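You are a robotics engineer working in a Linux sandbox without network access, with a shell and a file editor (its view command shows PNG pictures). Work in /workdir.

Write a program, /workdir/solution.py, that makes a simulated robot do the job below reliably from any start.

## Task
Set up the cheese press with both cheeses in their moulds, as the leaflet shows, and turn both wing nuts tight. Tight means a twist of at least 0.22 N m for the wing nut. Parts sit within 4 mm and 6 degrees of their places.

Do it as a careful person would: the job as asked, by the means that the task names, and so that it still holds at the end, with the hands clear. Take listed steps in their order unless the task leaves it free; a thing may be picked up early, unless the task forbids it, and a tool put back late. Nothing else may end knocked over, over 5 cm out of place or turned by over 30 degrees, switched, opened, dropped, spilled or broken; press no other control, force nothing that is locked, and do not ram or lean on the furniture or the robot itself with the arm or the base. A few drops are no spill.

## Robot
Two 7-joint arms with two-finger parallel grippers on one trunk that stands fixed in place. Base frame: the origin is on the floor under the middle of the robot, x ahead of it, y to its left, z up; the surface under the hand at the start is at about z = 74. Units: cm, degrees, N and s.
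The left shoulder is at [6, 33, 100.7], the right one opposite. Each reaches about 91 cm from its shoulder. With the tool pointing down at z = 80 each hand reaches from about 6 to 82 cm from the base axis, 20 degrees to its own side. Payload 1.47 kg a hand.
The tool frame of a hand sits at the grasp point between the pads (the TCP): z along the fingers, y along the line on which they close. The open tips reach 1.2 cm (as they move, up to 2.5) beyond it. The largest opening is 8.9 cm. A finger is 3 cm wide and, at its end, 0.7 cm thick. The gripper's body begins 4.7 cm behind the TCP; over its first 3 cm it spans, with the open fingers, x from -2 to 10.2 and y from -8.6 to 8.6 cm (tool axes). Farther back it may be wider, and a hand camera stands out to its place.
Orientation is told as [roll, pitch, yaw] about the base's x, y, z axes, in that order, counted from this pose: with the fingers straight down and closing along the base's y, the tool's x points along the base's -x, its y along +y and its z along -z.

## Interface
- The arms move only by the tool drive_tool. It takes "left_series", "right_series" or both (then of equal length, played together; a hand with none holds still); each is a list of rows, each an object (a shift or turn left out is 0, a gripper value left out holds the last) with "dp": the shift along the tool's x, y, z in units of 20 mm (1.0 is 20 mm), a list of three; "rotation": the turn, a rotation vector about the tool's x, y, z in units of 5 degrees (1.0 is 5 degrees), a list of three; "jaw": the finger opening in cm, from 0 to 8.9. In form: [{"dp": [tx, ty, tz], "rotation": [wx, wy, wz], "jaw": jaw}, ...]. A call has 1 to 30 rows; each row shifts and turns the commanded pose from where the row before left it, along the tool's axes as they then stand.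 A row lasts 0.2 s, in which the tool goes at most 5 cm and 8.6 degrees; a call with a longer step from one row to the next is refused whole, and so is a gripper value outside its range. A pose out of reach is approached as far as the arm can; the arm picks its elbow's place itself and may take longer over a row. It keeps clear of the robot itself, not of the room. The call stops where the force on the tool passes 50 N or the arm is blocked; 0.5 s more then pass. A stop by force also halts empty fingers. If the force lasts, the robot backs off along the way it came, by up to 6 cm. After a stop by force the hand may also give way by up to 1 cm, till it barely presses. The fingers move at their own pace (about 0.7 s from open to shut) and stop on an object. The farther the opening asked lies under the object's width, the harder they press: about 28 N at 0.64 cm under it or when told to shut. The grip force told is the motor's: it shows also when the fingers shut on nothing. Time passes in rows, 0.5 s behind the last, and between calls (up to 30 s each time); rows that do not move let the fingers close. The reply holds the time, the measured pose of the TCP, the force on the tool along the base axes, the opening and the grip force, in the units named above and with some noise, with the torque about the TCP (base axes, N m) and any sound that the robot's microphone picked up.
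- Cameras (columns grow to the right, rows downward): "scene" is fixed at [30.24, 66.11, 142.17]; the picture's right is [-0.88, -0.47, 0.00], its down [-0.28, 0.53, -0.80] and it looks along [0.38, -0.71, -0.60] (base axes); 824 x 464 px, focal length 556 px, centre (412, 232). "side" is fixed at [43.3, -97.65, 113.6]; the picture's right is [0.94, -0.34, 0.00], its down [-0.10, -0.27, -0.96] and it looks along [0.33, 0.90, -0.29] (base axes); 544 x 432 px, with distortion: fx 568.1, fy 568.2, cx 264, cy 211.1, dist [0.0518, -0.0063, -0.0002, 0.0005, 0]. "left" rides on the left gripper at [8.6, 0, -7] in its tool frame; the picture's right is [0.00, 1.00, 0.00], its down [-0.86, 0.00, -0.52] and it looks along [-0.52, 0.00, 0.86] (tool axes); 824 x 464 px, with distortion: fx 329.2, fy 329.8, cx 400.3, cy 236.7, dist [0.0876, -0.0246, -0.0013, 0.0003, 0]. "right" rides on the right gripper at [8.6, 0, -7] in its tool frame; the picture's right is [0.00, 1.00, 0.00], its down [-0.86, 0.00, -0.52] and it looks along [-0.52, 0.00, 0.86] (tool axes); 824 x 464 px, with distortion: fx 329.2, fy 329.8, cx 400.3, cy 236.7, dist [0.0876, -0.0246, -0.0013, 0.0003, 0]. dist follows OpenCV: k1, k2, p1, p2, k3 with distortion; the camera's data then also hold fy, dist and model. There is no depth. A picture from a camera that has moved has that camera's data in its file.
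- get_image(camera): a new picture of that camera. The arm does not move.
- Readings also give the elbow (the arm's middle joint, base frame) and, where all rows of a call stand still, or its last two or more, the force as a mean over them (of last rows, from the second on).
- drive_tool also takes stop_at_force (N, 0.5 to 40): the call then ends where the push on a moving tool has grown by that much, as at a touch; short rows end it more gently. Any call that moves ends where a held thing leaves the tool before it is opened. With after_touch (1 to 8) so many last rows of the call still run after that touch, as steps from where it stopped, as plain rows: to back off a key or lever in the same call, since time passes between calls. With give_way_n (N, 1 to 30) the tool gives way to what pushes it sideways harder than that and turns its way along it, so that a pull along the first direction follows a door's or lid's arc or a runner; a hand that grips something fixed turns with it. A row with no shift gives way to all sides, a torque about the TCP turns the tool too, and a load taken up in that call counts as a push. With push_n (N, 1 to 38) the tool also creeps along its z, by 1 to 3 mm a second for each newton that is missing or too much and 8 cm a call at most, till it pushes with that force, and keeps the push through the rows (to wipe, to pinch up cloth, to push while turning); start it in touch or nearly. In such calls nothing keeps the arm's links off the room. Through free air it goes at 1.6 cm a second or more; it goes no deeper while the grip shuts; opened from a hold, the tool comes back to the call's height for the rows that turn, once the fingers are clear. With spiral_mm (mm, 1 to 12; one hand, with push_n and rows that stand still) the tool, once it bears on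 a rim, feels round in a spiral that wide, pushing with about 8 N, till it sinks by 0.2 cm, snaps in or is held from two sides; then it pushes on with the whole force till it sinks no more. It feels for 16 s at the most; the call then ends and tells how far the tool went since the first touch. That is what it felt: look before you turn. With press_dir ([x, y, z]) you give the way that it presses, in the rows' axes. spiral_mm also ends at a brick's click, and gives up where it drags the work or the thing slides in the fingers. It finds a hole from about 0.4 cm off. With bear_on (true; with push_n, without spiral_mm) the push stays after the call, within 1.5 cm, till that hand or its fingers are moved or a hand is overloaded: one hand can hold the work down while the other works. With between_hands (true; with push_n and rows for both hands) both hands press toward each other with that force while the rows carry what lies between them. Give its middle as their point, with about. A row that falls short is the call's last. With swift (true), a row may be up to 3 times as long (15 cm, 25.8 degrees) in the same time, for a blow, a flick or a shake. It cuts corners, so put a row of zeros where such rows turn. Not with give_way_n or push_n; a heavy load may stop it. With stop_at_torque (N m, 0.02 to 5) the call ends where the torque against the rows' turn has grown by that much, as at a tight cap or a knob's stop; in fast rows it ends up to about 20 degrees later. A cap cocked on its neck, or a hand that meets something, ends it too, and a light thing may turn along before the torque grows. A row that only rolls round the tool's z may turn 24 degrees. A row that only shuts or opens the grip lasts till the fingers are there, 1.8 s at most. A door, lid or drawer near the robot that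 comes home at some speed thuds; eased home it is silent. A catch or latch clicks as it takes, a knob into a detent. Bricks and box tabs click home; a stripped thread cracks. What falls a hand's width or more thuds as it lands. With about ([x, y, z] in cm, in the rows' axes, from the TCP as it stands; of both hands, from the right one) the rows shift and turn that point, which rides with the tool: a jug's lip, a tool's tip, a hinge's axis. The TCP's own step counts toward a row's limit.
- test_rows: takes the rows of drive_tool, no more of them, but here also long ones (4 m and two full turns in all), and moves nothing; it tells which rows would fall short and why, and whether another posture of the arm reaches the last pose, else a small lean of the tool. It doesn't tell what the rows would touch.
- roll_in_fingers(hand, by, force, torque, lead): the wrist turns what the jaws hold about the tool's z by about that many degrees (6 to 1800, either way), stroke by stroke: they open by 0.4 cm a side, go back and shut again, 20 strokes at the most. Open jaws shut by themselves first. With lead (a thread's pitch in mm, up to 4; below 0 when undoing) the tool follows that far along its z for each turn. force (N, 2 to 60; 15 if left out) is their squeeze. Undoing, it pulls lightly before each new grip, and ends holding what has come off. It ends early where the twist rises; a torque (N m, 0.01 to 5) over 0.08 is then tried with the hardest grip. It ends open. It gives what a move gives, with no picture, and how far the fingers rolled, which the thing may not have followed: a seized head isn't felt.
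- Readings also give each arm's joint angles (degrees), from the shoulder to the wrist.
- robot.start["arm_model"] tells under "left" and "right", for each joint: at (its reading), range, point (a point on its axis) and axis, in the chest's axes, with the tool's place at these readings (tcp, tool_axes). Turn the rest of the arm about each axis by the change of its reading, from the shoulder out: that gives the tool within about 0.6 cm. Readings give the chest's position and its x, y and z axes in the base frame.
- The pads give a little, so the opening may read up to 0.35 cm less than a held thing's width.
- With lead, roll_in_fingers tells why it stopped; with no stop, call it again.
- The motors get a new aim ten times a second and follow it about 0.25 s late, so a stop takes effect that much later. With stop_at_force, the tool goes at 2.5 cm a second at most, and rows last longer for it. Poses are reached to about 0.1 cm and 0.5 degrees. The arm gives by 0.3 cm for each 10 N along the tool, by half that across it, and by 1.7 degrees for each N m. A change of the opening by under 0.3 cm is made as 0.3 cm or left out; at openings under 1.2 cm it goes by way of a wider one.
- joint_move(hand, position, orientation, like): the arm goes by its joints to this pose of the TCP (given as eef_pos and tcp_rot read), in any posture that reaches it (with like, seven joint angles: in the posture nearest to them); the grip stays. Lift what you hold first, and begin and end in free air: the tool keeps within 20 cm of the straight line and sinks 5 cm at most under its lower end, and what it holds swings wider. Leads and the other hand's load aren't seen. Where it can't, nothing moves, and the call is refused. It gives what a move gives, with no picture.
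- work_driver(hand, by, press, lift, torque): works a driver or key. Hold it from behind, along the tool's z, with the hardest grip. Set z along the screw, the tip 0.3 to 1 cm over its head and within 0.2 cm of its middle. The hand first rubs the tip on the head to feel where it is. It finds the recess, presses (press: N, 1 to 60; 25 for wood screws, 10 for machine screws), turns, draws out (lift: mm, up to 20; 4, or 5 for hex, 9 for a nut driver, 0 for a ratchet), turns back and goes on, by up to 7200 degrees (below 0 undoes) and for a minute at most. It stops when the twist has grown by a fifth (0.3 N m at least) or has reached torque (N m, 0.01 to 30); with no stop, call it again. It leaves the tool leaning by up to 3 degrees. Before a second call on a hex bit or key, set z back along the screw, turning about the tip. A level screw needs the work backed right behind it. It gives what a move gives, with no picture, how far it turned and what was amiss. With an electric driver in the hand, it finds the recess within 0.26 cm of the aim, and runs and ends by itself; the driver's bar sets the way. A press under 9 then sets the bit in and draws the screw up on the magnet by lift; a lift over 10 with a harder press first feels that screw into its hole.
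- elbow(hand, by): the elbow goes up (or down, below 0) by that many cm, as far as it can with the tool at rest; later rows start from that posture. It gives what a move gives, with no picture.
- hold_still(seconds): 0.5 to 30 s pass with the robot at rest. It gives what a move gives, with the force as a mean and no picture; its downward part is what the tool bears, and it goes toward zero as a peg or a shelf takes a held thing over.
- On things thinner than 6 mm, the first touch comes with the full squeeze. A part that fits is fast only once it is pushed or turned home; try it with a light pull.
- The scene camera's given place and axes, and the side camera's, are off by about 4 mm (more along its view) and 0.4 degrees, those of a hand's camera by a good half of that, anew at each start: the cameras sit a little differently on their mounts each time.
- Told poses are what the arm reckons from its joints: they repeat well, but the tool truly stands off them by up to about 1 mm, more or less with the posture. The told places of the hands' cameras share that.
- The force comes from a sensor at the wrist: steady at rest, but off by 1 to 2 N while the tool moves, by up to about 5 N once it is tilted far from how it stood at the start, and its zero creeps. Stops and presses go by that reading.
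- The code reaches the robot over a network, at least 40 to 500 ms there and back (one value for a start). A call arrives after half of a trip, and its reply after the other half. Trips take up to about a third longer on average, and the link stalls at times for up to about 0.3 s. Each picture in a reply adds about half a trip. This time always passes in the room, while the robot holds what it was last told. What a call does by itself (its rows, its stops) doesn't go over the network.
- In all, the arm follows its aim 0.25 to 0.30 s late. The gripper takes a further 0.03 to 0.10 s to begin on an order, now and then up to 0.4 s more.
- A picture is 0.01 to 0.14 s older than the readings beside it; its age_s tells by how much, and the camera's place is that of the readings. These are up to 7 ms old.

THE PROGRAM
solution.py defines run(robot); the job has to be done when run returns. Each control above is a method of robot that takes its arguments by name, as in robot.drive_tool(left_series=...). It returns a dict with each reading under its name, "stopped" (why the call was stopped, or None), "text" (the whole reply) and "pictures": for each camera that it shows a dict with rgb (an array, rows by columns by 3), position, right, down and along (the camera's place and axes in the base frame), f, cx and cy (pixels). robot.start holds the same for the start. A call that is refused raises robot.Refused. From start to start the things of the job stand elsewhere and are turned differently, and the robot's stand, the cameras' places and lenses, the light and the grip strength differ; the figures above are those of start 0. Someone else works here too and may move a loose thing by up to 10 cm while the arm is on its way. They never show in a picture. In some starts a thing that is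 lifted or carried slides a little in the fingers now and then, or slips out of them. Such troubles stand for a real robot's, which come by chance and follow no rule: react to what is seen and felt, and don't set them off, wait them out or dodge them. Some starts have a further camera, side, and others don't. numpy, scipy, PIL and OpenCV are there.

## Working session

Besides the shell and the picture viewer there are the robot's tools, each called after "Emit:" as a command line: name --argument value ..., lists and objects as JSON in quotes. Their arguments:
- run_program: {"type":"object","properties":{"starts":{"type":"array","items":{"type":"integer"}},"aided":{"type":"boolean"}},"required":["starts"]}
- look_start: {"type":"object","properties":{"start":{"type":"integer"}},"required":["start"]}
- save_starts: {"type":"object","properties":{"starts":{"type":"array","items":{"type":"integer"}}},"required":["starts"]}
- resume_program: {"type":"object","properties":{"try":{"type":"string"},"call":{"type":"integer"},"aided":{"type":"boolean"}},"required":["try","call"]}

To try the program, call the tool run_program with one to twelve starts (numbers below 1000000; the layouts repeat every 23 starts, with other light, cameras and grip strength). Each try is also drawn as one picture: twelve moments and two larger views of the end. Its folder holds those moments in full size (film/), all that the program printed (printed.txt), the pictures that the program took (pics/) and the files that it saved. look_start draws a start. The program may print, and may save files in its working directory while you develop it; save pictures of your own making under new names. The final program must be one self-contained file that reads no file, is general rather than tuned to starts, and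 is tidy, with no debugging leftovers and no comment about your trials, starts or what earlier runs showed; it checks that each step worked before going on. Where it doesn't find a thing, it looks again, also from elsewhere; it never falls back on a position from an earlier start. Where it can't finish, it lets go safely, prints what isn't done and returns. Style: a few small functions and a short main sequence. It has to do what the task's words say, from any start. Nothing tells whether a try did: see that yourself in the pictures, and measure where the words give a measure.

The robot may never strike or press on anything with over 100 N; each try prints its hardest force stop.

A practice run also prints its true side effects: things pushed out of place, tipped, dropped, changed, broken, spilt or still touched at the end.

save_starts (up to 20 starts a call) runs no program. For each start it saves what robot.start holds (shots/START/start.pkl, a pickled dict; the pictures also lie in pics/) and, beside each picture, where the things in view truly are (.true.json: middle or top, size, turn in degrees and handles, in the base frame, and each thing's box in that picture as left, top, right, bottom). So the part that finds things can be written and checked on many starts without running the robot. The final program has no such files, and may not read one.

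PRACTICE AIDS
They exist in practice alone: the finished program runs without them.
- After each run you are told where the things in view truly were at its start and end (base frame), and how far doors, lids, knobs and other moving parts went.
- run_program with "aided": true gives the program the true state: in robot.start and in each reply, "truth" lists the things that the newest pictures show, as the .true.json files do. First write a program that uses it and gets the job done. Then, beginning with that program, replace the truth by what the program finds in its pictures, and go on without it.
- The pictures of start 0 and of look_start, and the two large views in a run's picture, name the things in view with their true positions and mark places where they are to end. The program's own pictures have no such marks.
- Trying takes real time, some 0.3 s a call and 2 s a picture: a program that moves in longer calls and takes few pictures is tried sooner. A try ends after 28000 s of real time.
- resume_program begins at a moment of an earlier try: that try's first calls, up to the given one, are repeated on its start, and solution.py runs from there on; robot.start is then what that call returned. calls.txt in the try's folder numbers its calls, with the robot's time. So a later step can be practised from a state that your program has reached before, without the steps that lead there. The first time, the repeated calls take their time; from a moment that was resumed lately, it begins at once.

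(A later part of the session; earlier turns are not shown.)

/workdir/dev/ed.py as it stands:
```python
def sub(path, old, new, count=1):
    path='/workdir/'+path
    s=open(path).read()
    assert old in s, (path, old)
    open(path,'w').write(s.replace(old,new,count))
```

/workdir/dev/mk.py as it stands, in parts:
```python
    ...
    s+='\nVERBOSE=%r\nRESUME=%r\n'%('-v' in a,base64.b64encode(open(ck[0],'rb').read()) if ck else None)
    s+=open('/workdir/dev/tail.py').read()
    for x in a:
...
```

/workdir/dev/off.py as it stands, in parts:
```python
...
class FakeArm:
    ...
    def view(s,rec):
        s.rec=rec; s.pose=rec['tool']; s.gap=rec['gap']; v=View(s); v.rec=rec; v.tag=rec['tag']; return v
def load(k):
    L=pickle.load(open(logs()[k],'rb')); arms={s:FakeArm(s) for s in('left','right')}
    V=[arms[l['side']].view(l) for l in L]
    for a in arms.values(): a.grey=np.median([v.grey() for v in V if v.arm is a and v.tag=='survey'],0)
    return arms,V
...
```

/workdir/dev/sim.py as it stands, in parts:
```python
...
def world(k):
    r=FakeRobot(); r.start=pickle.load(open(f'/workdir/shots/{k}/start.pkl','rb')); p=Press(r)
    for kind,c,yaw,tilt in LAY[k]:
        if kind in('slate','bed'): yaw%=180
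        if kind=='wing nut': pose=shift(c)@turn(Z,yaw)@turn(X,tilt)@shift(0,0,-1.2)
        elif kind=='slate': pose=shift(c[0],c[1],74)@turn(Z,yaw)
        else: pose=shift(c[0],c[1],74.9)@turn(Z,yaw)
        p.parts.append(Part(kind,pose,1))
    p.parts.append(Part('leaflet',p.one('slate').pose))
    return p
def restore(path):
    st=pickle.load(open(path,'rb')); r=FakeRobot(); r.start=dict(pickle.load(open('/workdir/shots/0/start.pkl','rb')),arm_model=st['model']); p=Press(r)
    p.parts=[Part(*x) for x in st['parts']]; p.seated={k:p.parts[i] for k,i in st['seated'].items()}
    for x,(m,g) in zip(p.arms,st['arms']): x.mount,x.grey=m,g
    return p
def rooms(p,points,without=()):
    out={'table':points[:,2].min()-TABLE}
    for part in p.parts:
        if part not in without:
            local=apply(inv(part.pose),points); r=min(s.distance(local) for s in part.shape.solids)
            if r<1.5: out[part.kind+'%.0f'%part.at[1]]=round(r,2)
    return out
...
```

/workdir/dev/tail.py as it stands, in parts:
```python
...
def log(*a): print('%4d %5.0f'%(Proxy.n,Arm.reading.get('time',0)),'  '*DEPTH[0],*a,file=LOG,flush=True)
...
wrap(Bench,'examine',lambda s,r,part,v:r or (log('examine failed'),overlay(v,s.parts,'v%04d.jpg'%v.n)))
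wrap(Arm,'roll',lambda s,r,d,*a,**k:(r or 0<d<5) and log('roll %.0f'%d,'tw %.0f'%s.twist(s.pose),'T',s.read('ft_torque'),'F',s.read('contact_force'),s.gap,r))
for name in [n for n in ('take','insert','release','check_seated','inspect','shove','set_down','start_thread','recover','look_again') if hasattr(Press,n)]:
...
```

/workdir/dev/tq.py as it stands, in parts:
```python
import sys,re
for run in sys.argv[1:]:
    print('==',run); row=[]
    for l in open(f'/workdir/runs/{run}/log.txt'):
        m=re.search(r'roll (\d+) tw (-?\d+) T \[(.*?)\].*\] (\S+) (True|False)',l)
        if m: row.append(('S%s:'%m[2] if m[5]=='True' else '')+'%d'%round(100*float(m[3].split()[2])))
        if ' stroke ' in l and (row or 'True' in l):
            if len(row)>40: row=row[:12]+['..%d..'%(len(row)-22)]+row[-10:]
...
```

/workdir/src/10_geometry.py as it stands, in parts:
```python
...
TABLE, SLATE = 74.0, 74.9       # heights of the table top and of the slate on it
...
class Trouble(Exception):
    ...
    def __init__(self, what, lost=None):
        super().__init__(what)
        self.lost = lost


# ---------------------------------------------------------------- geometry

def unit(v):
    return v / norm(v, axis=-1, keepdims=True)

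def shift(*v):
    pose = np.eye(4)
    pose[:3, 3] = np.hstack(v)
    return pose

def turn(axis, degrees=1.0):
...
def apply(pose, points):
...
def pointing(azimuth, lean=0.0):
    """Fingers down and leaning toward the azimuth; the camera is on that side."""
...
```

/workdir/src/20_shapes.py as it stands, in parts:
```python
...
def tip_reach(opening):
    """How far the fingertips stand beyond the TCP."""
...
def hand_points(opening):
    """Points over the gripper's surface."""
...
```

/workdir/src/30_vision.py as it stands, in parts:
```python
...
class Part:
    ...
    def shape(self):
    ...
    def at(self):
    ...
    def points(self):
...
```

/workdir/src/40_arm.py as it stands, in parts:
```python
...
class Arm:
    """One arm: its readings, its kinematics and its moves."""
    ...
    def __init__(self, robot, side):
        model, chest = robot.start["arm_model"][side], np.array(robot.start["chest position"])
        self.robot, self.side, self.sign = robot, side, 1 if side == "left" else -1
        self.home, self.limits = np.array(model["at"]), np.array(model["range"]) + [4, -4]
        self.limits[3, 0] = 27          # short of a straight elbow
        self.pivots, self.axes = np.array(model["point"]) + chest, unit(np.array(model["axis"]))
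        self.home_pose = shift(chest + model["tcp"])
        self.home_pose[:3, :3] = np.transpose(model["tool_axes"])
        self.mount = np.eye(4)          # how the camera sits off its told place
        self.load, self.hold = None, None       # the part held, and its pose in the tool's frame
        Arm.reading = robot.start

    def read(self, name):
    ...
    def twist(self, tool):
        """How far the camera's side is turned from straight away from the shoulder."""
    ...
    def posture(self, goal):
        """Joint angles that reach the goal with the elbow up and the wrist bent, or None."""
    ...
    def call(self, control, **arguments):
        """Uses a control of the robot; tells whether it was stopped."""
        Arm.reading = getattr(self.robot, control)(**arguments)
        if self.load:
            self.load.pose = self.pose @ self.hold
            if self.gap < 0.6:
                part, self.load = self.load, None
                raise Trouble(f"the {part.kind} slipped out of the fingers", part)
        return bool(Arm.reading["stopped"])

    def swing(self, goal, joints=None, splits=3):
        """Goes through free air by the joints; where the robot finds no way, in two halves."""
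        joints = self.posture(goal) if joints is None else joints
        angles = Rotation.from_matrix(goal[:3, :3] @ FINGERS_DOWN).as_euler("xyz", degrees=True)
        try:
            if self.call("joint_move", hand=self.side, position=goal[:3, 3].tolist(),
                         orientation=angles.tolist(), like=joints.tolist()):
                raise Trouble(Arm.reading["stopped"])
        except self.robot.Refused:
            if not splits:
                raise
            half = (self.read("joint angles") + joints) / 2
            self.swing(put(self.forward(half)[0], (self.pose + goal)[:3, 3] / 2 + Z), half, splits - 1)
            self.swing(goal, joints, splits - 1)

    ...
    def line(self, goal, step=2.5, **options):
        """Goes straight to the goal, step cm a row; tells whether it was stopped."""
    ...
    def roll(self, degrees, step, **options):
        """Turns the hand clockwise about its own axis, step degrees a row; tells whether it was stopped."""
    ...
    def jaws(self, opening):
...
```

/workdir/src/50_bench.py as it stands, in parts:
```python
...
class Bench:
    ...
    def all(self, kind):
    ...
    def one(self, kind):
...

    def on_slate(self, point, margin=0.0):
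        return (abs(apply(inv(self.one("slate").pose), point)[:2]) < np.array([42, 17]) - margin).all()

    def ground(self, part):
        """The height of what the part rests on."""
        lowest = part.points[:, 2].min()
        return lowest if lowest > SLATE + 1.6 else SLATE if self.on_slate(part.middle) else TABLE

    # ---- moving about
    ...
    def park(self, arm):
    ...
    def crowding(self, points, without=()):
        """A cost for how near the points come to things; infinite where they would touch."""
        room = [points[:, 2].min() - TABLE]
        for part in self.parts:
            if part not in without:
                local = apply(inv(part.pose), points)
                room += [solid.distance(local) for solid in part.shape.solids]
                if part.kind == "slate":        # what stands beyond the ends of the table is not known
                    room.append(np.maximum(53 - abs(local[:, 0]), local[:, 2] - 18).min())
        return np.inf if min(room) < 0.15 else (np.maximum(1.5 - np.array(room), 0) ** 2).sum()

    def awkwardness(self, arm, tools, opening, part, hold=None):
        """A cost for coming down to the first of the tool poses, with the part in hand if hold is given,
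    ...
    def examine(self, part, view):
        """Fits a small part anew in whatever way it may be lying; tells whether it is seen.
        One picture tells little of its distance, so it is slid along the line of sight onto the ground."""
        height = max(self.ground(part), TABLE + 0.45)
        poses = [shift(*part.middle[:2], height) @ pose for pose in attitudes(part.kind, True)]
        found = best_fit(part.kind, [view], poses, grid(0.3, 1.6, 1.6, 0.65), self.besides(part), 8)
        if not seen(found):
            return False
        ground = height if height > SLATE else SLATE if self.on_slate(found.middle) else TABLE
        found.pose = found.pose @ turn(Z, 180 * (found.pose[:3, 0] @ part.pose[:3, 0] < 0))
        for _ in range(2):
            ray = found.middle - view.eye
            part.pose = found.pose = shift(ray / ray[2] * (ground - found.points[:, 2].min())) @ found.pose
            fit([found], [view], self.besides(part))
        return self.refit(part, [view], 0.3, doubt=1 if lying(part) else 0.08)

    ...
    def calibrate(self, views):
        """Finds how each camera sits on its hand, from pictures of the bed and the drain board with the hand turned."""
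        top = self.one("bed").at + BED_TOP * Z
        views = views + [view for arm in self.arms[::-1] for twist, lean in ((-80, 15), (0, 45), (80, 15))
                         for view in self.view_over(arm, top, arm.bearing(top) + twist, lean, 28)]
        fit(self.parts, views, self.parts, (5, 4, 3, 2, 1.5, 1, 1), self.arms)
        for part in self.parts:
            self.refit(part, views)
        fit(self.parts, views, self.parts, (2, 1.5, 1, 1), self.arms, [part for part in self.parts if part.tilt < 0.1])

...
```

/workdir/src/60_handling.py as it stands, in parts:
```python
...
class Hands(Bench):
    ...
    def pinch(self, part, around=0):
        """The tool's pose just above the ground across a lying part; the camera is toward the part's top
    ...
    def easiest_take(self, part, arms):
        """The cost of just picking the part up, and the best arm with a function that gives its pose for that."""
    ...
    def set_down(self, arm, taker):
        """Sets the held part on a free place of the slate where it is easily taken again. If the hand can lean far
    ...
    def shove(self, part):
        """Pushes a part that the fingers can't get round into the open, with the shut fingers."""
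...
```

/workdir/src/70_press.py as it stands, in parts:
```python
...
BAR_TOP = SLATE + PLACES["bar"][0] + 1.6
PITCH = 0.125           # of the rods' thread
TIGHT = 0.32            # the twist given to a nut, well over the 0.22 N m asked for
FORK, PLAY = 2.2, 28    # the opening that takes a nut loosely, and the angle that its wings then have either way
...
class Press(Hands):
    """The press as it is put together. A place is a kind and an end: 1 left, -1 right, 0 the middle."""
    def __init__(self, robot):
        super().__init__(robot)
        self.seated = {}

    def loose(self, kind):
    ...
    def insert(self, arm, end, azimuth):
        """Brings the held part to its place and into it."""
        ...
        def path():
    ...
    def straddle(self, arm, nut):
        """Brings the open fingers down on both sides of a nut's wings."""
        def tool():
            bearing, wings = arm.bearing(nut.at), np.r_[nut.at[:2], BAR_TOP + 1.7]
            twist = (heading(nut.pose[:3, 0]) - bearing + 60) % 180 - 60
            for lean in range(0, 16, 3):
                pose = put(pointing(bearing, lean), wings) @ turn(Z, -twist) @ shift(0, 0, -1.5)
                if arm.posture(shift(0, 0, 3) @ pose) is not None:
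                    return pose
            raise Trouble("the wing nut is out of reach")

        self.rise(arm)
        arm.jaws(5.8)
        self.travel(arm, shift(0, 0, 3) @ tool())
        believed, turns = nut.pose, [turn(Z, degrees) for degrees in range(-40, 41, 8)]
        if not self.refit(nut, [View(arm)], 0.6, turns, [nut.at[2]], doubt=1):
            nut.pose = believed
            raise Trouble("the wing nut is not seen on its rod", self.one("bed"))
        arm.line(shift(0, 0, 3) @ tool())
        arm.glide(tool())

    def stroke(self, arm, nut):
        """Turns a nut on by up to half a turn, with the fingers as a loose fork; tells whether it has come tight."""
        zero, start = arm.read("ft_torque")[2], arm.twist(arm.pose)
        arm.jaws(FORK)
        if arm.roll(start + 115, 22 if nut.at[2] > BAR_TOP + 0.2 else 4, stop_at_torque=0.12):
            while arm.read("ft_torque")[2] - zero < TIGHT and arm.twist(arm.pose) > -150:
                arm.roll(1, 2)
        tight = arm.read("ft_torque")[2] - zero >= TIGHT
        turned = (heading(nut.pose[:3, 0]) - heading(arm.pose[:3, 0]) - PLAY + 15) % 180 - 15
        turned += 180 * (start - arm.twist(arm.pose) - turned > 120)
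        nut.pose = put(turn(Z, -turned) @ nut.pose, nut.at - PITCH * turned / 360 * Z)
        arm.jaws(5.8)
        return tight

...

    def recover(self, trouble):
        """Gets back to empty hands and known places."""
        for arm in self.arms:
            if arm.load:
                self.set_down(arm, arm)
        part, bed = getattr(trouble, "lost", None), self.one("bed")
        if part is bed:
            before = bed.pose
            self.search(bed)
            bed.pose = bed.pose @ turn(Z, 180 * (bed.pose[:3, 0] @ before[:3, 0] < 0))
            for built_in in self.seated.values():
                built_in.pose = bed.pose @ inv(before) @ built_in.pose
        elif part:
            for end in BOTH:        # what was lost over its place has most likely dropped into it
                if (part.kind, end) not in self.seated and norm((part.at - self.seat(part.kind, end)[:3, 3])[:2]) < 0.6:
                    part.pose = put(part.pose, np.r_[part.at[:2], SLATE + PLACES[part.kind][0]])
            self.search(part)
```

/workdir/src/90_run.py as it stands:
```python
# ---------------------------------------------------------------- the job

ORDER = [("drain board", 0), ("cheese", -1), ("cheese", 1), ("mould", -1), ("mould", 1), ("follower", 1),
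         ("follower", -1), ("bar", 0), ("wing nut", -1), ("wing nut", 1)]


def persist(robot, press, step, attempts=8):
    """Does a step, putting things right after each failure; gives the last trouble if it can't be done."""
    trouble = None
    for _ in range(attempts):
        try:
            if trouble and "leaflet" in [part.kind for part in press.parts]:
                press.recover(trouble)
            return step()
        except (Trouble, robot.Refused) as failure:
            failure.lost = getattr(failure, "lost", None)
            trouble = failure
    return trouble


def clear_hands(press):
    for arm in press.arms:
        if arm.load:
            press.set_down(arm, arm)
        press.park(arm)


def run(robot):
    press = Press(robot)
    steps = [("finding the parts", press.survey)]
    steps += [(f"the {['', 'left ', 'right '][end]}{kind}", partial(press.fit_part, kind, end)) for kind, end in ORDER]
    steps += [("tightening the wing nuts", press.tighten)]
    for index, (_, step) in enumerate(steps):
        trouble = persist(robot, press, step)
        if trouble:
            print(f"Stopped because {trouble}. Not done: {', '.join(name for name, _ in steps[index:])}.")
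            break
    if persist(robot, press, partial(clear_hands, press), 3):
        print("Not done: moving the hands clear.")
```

View /workdir/runs/019_start5/film.png

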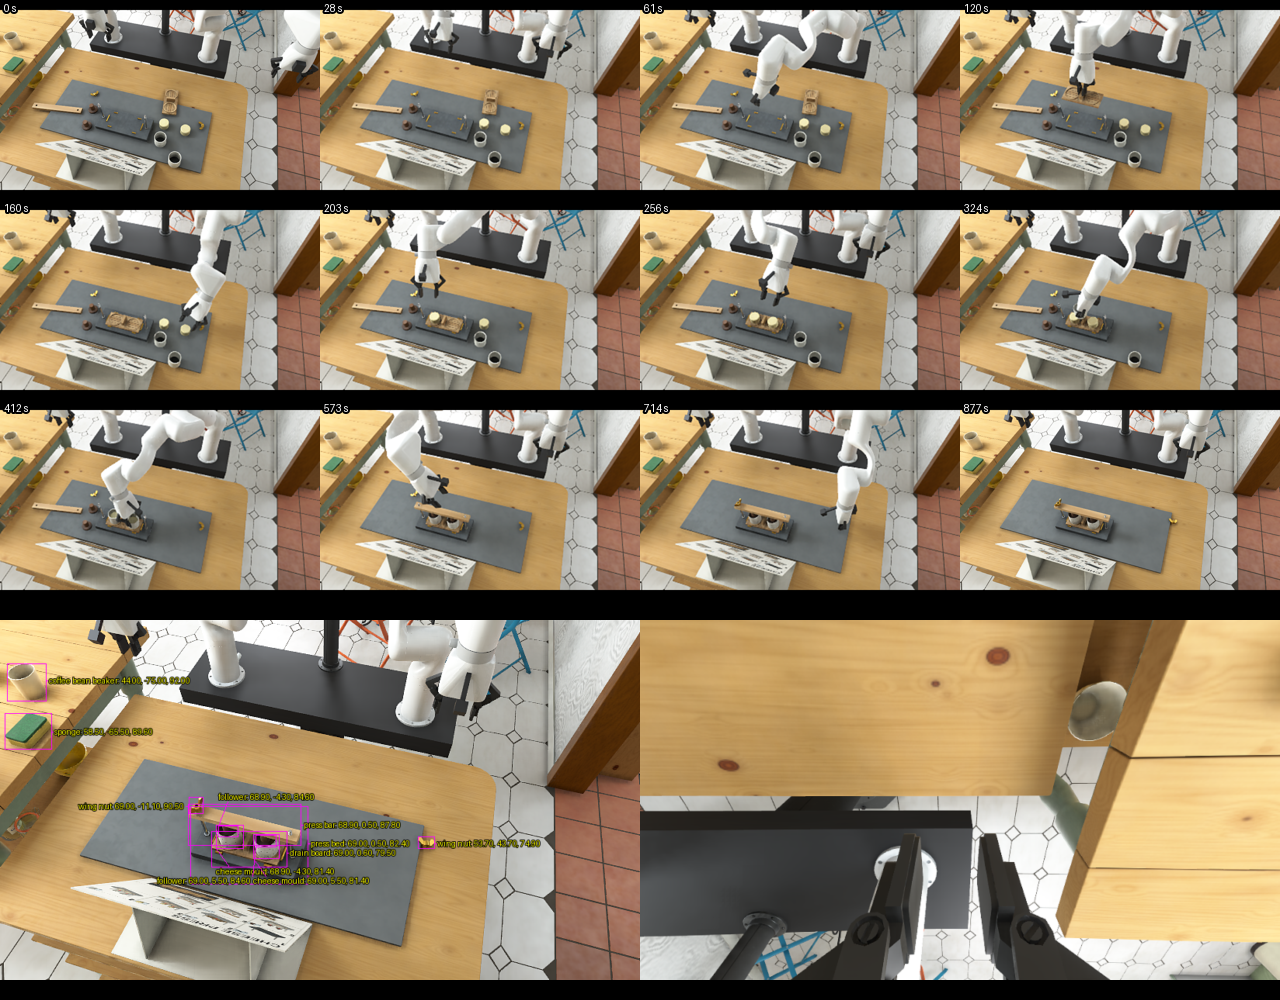

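```bash
cd /workdir; cat > tmp/d1.py <<'E'
exec(open('/workdir/dev/sim.py').read())
p=restore('runs/019_start5/ck0327.pkl')
part=p.loose('wing nut')[0]; print(part.pose, p.one('slate').pose, apply(inv(p.one('slate').pose),part.middle))
self=p
for around in (0,180):
    t=p.pinch(part,around); print(around, rooms(p,apply(t,hand_points(6.2)),[part]), abs(apply(inv(p.one('slate').pose),apply(t,hand_points(6.2)))[:,0]).max(), p.arms[0].posture(t))
def stroke(option):
    arm, azimuth, side = option
    way = turn(Z, azimuth)[:3, 0]
    behind = part.middle + way * (((part.points - part.middle) @ way).min() - 1.3)
    near_slate = self.on_slate(behind, -2.5)
    start = shift(*behind[:2], max(self.ground(part), SLATE * near_slate) + 0.25 + tip_reach(0))
    start = start @ pointing(azimuth + side)
    return [shift(0, 0, part.shape.height + 2) @ start, start, shift(6 * way) @ start], 4 * way
for az in range(0,360,20):
  for side in (-90,90):
    tools,way=stroke((p.arms[0],az,side)); moved=Part(part.kind, shift(way) @ part.pose)
    hand=apply(self.pinch(moved), hand_points(6.2))
    sb=self.on_slate(moved.middle, -9) and not self.on_slate(moved.middle, -3)
    if sb: print(az,side,self.crowding(hand,[part]),rooms(p,hand,[part]),self.crowding(moved.points + 0.4 * Z, [part]),self.awkwardness(p.arms[0], tools, 0, part))
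E
OMP_NUM_THREADS=1 python3 tmp/d1.py
```

```text
[[ 0.24  0.08 -0.97 54.78]
 [-0.97 -0.07 -0.25 44.08]
 [-0.08  0.99  0.06 74.89]
 [ 0.    0.    0.    1.  ]] [[-0.   -1.   -0.   65.48]
 [ 1.   -0.   -0.    0.55]
 [ 0.   -0.    1.   74.  ]
 [ 0.    0.    0.    1.  ]] [43.3  11.58  0.94]
0 {'table': np.float64(0.478001194337466), 'slate1': np.float64(-0.42)} 50.59003857547241 None
180 {'table': np.float64(0.478001194337466), 'slate1': np.float64(-0.42)} 50.59003857547241 [-12.73  21.04   0.   127.03  -0.    31.93   1.49]
40 -90 inf {'table': np.float64(0.478001194337466), 'slate1': np.float64(-0.42)} 1.2304384610983048 1.8700958153016707
40 90 inf {'table': np.float64(0.478001194337466), 'slate1': np.float64(-0.42)} 1.2304384610983048 inf
60 -90 inf {'table': np.float64(0.478001194337466), 'slate1': np.float64(0.42)} 1.210000002025543 1.8296488940619455
60 90 inf {'table': np.float64(0.478001194337466), 'slate1': np.float64(0.42)} 1.210000002025543 1.853154292336037
80 -90 inf {'table': np.float64(0.478001194337466), 'slate1': np.float64(0.58)} 1.210000002025543 1.8075762279386562
80 90 inf {'table': np.float64(0.478001194337466), 'slate1': np.float64(0.58)} 1.210000002025543 1.8075762279386562
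100 -90 inf {'table': np.float64(0.478001194337466), 'slate1': np.float64(0.58)} 1.210000002025543 1.807578126226709
100 90 inf {'table': np.float64(0.478001194337466), 'slate1': np.float64(0.58)} 1.210000002025543 inf
120 -90 inf {'table': np.float64(0.478001194337466), 'slate1': np.float64(0.42)} 1.210000002025543 2.097521456517254
120 90 inf {'table': np.float64(0.478001194337466), 'slate1': np.float64(0.42)} 1.210000002025543 1.9516289002026825
140 -90 inf {'table': np.float64(0.478001194337466), 'slate1': np.float64(-0.42)} 1.2303996540111561 inf
140 90 inf {'table': np.float64(0.478001194337466), 'slate1': np.float64(-0.42)} 1.2303996540111561 1.84230235450217
```

```bash
cd /workdir; cat > tmp/d2.py <<'E'
exec(open('/workdir/dev/sim.py').read())
ims=[]
for k in range(0,23,2):
    st=pickle.load(open(f'/workdir/shots/{k}/start.pkl','rb')); p=st['pictures']['scene']
    w=world(k); s=w.one('slate').pose
    xs=np.arange(-80,80,.4); ys=np.arange(-36,36,.4)
    G=np.stack(np.meshgrid(xs,ys),-1); P=apply(s,np.c_[G.reshape(-1,2),np.zeros(G.size//2)])
    R=np.array([p['right'],p['down'],p['along']]); c=(P-p['position'])@R.T
    uv=(c[:,:2]/c[:,2:]*p['f']+[p['cx'],p['cy']]).reshape(*G.shape).astype(np.float32)
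    im=cv2.remap(p['rgb'][:,:,::-1].copy(),uv,None,cv2.INTER_LINEAR)
    for x in (-60,-55,55,60): cv2.line(im,(int((x+80)/.4),0),(int((x+80)/.4),200),(0,0,255) if abs(x)==55 else (255,0,0),1)
    cv2.putText(im,str(k),(5,15),0,.5,(0,255,0),2); ims.append(im)
cv2.imwrite('tmp/tables.png',np.vstack([np.hstack(ims[i:i+3]) for i in range(0,12,3)]))
E
OMP_NUM_THREADS=1 python3 tmp/d2.py
```

```text
(no output)
```

View /workdir/tmp/tables.png

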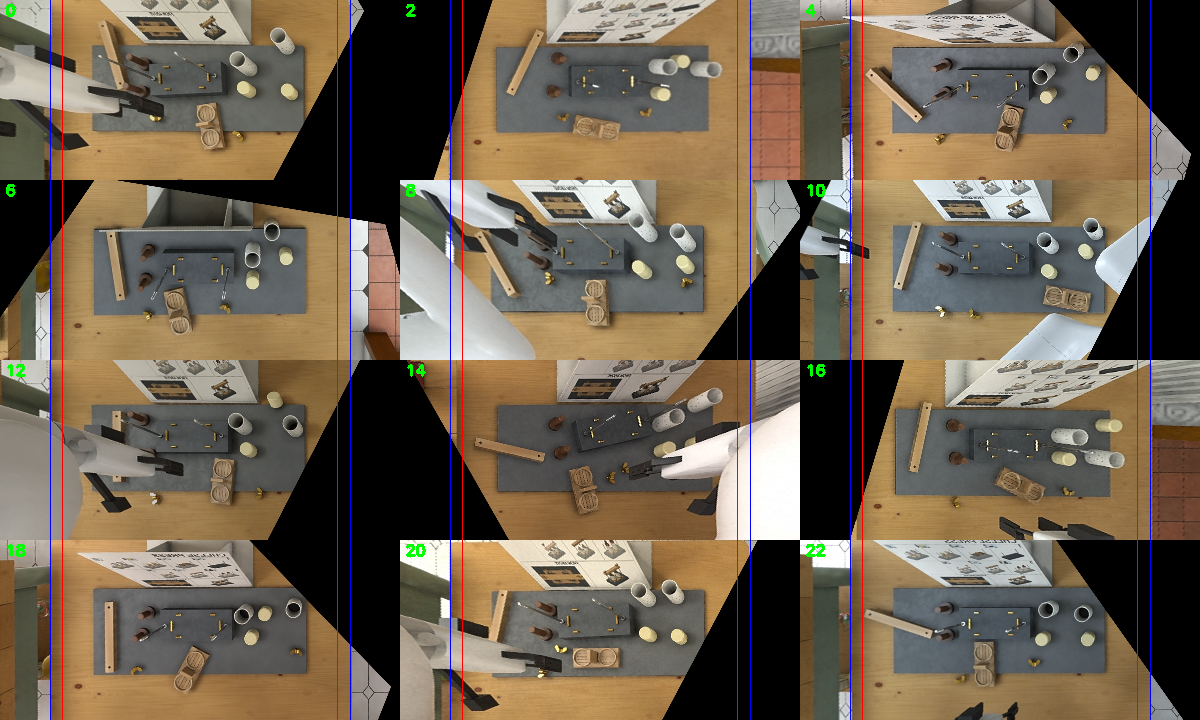

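```bash
cd /workdir; python3 dev/tq.py 019_start0 019_start1 019_start12 | cut -c1-200; grep -n "==\|turn" runs/019_start0/log.txt | tail -14 | cut -c1-80
```

```text
== 019_start0
   370 811 turned ( False_,  (0.5805503089939066))
S27:5 9 10 12 11 14 13 1 1 1 1 1 ..19.. 1 7 17 1 8 0 0 7 1 45
   477 1026 stroke r z 89.70 yaw 26 True [(89.9, -114.0), (89.7, 28.0), ([67.9, -11.1, 87.8], 0)]
   478 1027 turned ( True_,  (0.7972189679117889))
S63:5 -2 -1 -1 -1 0 -1 -1 -1 -1 0 -1 ..158.. 0 3 6 11 0 0 3 9 15 61
   668 1241 stroke l z 89.83 yaw 64 True [(89.8, 66.0), (89.8, 29.0), ([67.9, -11.1, 87.8], 0)]
   669 1243 turned ( True_,  (0.0632368105022465))
S-12:52
   680 1262 stroke r z 89.70 yaw 25 True [(89.8, 66.0), (89.8, 28.0), ([67.9, -11.1, 87.8], 0)]
   681 1264 turned ( True_,  (0.0010421321360212232))
== 019_start1
   408 910 turned ( False_,  (0.6467511477754897))
S42:3 5 7 8 8 8 8 9 10 9 9 13 ..33.. 1 -1 0 4 10 -3 S-9:3 8 16 70
   525 1126 stroke r z 89.69 yaw -141 True [(89.9, 75.0), (89.7, -140.0), ([64.0, 0.5, 87.8], 0)]
   526 1128 turned ( True_,  (0.7312526876838774))
S63:1 0 0 3 7 10 10 12 11 11 13 11 ..93.. 12 0 10 21 0 6 13 0 8 40
   651 1268 stroke l z 89.82 yaw -42 True [(89.9, -41.0), (89.7, -140.0), ([64.1, 0.4, 87.8], 0)]
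   652 1270 turned ( True_,  (0.04075327050361466))
S-11:83
   663 1289 stroke r z 89.69 yaw -142 True [(89.9, -41.0), (89.7, -140.0), ([64.1, 0.4, 87.8], 0)]
   664 1291 turned ( True_,  (0.0006848628695053094))
== 019_start12
   411 898 turned ( False_,  (0.5802574648414662))
S-11:1 4 7 6 9 11 9 9 13 10 11 12 ..29.. 24 25 25 26 26 26 27 26 27 50
   524 1105 stroke r z 89.67 yaw -16 True [(90.0, -112.0), (89.7, -13.0), ([64.1, -4.5, 87.8], 1)]
   525 1107 turned ( True_,  (0.7501310055333619))
S60:5 6 11 13 12 14 15 15 18 17 19 20 ..183.. 3 S-135:9 9 12 23 26 30 33 36 63
   740 1312 stroke l z 89.78 yaw 42 True [(89.9, 45.0), (89.7, -12.0), ([64.1, -4.6, 87.8], 0)]
   741 1313 turned ( True_,  (0.07138455138120037))
S-60:8 17 26 33
   755 1336 stroke r z 89.67 yaw -18 True [(89.9, 45.0), (89.7, -12.0), ([64.1, -4.6, 87.8], 0)]
   756 1338 turned ( True_,  (0.001902886409808957))
95: 159   366  == follower -1
108: 180   407  == bar 0
121: 200   447  == wing nut -1
147: 249   550  == wing nut 1
169: 299   658  == wing nut 1
183: 322   704  ==
184: 322   704    turn_down 1 88.69999999999999
196: 370   811    turned (np.False_, np.float64(0.5805503089939066))
197: 370   811    turn_down -1 88.05
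255: 478  1027    turned (np.True_, np.float64(0.7972189679117889))
256: 478  1027    turn_down 1 88.05
440: 669  1243    turned (np.True_, np.float64(0.0632368105022465))
441: 669  1243    turn_down -1 88.05
446: 681  1264    turned (np.True_, np.float64(0.0010421321360212232))
```

```bash
cd /workdir; cp -r src tmp/bak/src_019; cat > tmp/e1.py <<'E'
import sys; sys.path.insert(0,'/workdir/dev')
from ed import sub
# refusals become troubles
sub('src/10_geometry.py','''        self.lost = lost

''','''        self.lost = lost


class Refusal(Trouble):
    """The robot refused a call, and nothing moved."""

''')
sub('src/40_arm.py','''        Arm.reading = getattr(self.robot, control)(**arguments)
''','''        try:
            Arm.reading = getattr(self.robot, control)(**arguments)
        except self.robot.Refused as refused:
            raise Refusal(str(refused)) from refused
''')
sub('src/40_arm.py','''        except self.robot.Refused:
            if not splits:''','''        except Refusal:
            if not splits:''')
# the ground, point by point
sub('src/50_bench.py','''    def on_slate(self, point, margin=0.0):
        return (abs(apply(inv(self.one("slate").pose), point)[:2]) < np.array([42, 17]) - margin).all()

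    def ground(self, part):
        """The height of what the part rests on."""
        lowest = part.points[:, 2].min()
        return lowest if lowest > SLATE + 1.6 else SLATE if self.on_slate(part.middle) else TABLE
''','''    def on_slate(self, points, margin=0.0):
        return (abs(apply(inv(self.one("slate").pose), points)[..., :2]) < np.array([42, 17]) - margin).all(-1)

    def floor(self, points):
        return np.where(self.on_slate(points, 0.3), SLATE, TABLE)

    def ground(self, part):
        """The height of what the part rests on."""
        lowest = part.points[:, 2].min()
        return lowest if lowest > SLATE + 1.6 else float(self.floor(part.middle))
''')
sub('src/50_bench.py','''        ground = height if height > SLATE else SLATE if self.on_slate(found.middle) else TABLE
''','')
sub('src/50_bench.py','''            ray = found.middle - view.eye
            part.pose = found.pose = shift(ray / ray[2] * (ground - found.points[:, 2].min())) @ found.pose
''','''            ray, ground = found.middle - view.eye, height if height > SLATE else self.floor(found.points)
            part.pose = found.pose = shift(ray / ray[2] * (ground - found.points[:, 2]).max()) @ found.pose
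''')
sub('src/50_bench.py','np.maximum(53 - abs','np.maximum(59 - abs')
# tightening
sub('src/70_press.py','TIGHT = 0.32 ','TIGHT = 0.4  ')
sub('src/70_press.py','''        self.seated = {}
''','''        self.seated = {}        # the part in each place
        self.snug = set()       # the nuts that bear on the bar
''')
sub('src/70_press.py','''        """Turns a nut on by up to half a turn, with the fingers as a loose fork; tells whether it has come tight."""
        zero, start = arm.read("ft_torque")[2], arm.twist(arm.pose)
        arm.jaws(FORK)
        if arm.roll(start + 115, 22 if nut.at[2] > BAR_TOP + 0.2 else 4, stop_at_torque=0.12):
            while arm.read("ft_torque")[2] - zero < TIGHT and arm.twist(arm.pose) > -150:
                arm.roll(1, 2)
        tight = arm.read("ft_torque")[2] - zero >= TIGHT
''','''        """Turns a nut on by up to half a turn, with the fingers as a loose fork; tells whether it has come tight.
        Once it bears on the bar it is turned very slowly, because it comes tight within a degree."""
        zero, start, high = arm.read("ft_torque")[2], arm.twist(arm.pose), nut.at[2] > BAR_TOP + 0.2
        arm.jaws(FORK)
        if nut in self.snug:
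            arm.roll(PLAY / 2, 4)
        elif arm.roll(start + 115, 22 if high else 4, stop_at_torque=0.12) and not high:
            self.snug.add(nut)
        while (torque := arm.read("ft_torque")[2] - zero) < TIGHT and arm.twist(arm.pose) > -110:
            arm.roll(7.4, 0.25, stop_at_torque=max(0.8 * TIGHT - torque, 0.06))
''')
sub('src/70_press.py','''        arm.jaws(5.8)
        return tight
''','''        arm.jaws(5.8)
        return torque >= TIGHT
''')
sub('src/70_press.py','''    def recover(self, trouble):
        """Gets back to empty hands and known places."""''','''    def recover(self, part):
        """Gets back to empty hands and known places, after the part, if any, was lost from sight."""''')
sub('src/70_press.py','''        part, bed = getattr(trouble, "lost", None), self.one("bed")
''','''        bed = self.one("bed")
''')
open('/workdir/src/90_run.py','w').write('''# ---------------------------------------------------------------- the job

ORDER = [("drain board", 0), ("cheese", -1), ("cheese", 1), ("mould", -1), ("mould", 1), ("follower", 1),
         ("follower", -1), ("bar", 0), ("wing nut", -1), ("wing nut", 1)]


def persist(step, recover, attempts=10):
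    """Does a step, putting things right after each failure; gives the last trouble if it can't be done."""
    trouble = None
    for _ in range(attempts):
        try:
            if trouble and recover:
                recover(trouble.lost)
            return step()
        except Trouble as failure:
            trouble = failure
    return trouble


def clear_hand(press, arm):
    if arm.load:
        press.set_down(arm, arm)
    press.park(arm)


def run(robot):
    press = Press(robot)
    steps = [("finding the parts", press.survey, None)]
    for kind, end in ORDER:
        steps.append((f"the {['', 'left ', 'right '][end]}{kind}", partial(press.fit_part, kind, end), press.recover))
    steps.append(("tightening the wing nuts", press.tighten, press.recover))
    for index, (_, step, recover) in enumerate(steps):
        if trouble := persist(step, recover):
            print(f"Stopped because {trouble}. Not done: {', '.join(name for name, *_ in steps[index:])}.")
            break
    for arm in press.arms:
        if trouble := persist(partial(clear_hand, press, arm), None, 3):
            print(f"The {arm.side} hand is not clear because {trouble}.")
''')
sub('dev/tail.py',"(r or 0<d<5) and log('roll %.0f'%d","(r or 0<d<8) and log('roll %.0f'%d")
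E
python3 tmp/e1.py; OMP_NUM_THREADS=1 python3 - <<'E'
exec(open('/workdir/dev/sim.py').read())
p=restore('runs/019_start5/ck0327.pkl')
part=p.loose('wing nut')[0]
class A: pass
for a in p.arms:
    a.jaws=lambda o:None; a.glide=lambda g:print('glide',g[:3,3]); a.line=lambda g,s=1:None
p.rise=lambda a:None; p.travel=lambda a,g:print('travel',a.side,g[:3,3])
p.shove(part); print(part.at, p.easiest_take(part,p.arms))
E
python3 dev/mk.py
```

```text
travel left [54.54 40.23 81.98]
glide [54.54 40.23 77.58]
glide [53.5  46.13 77.58]
[54.09 48.02 74.89] (np.float64(5.910385775144784), (<__main__.Arm object at 0x7f318f0b4590>, functools.partial(<bound method Hands.pinch of <__main__.Press object at 0x7f318f0b4440>>, around=180)))
```

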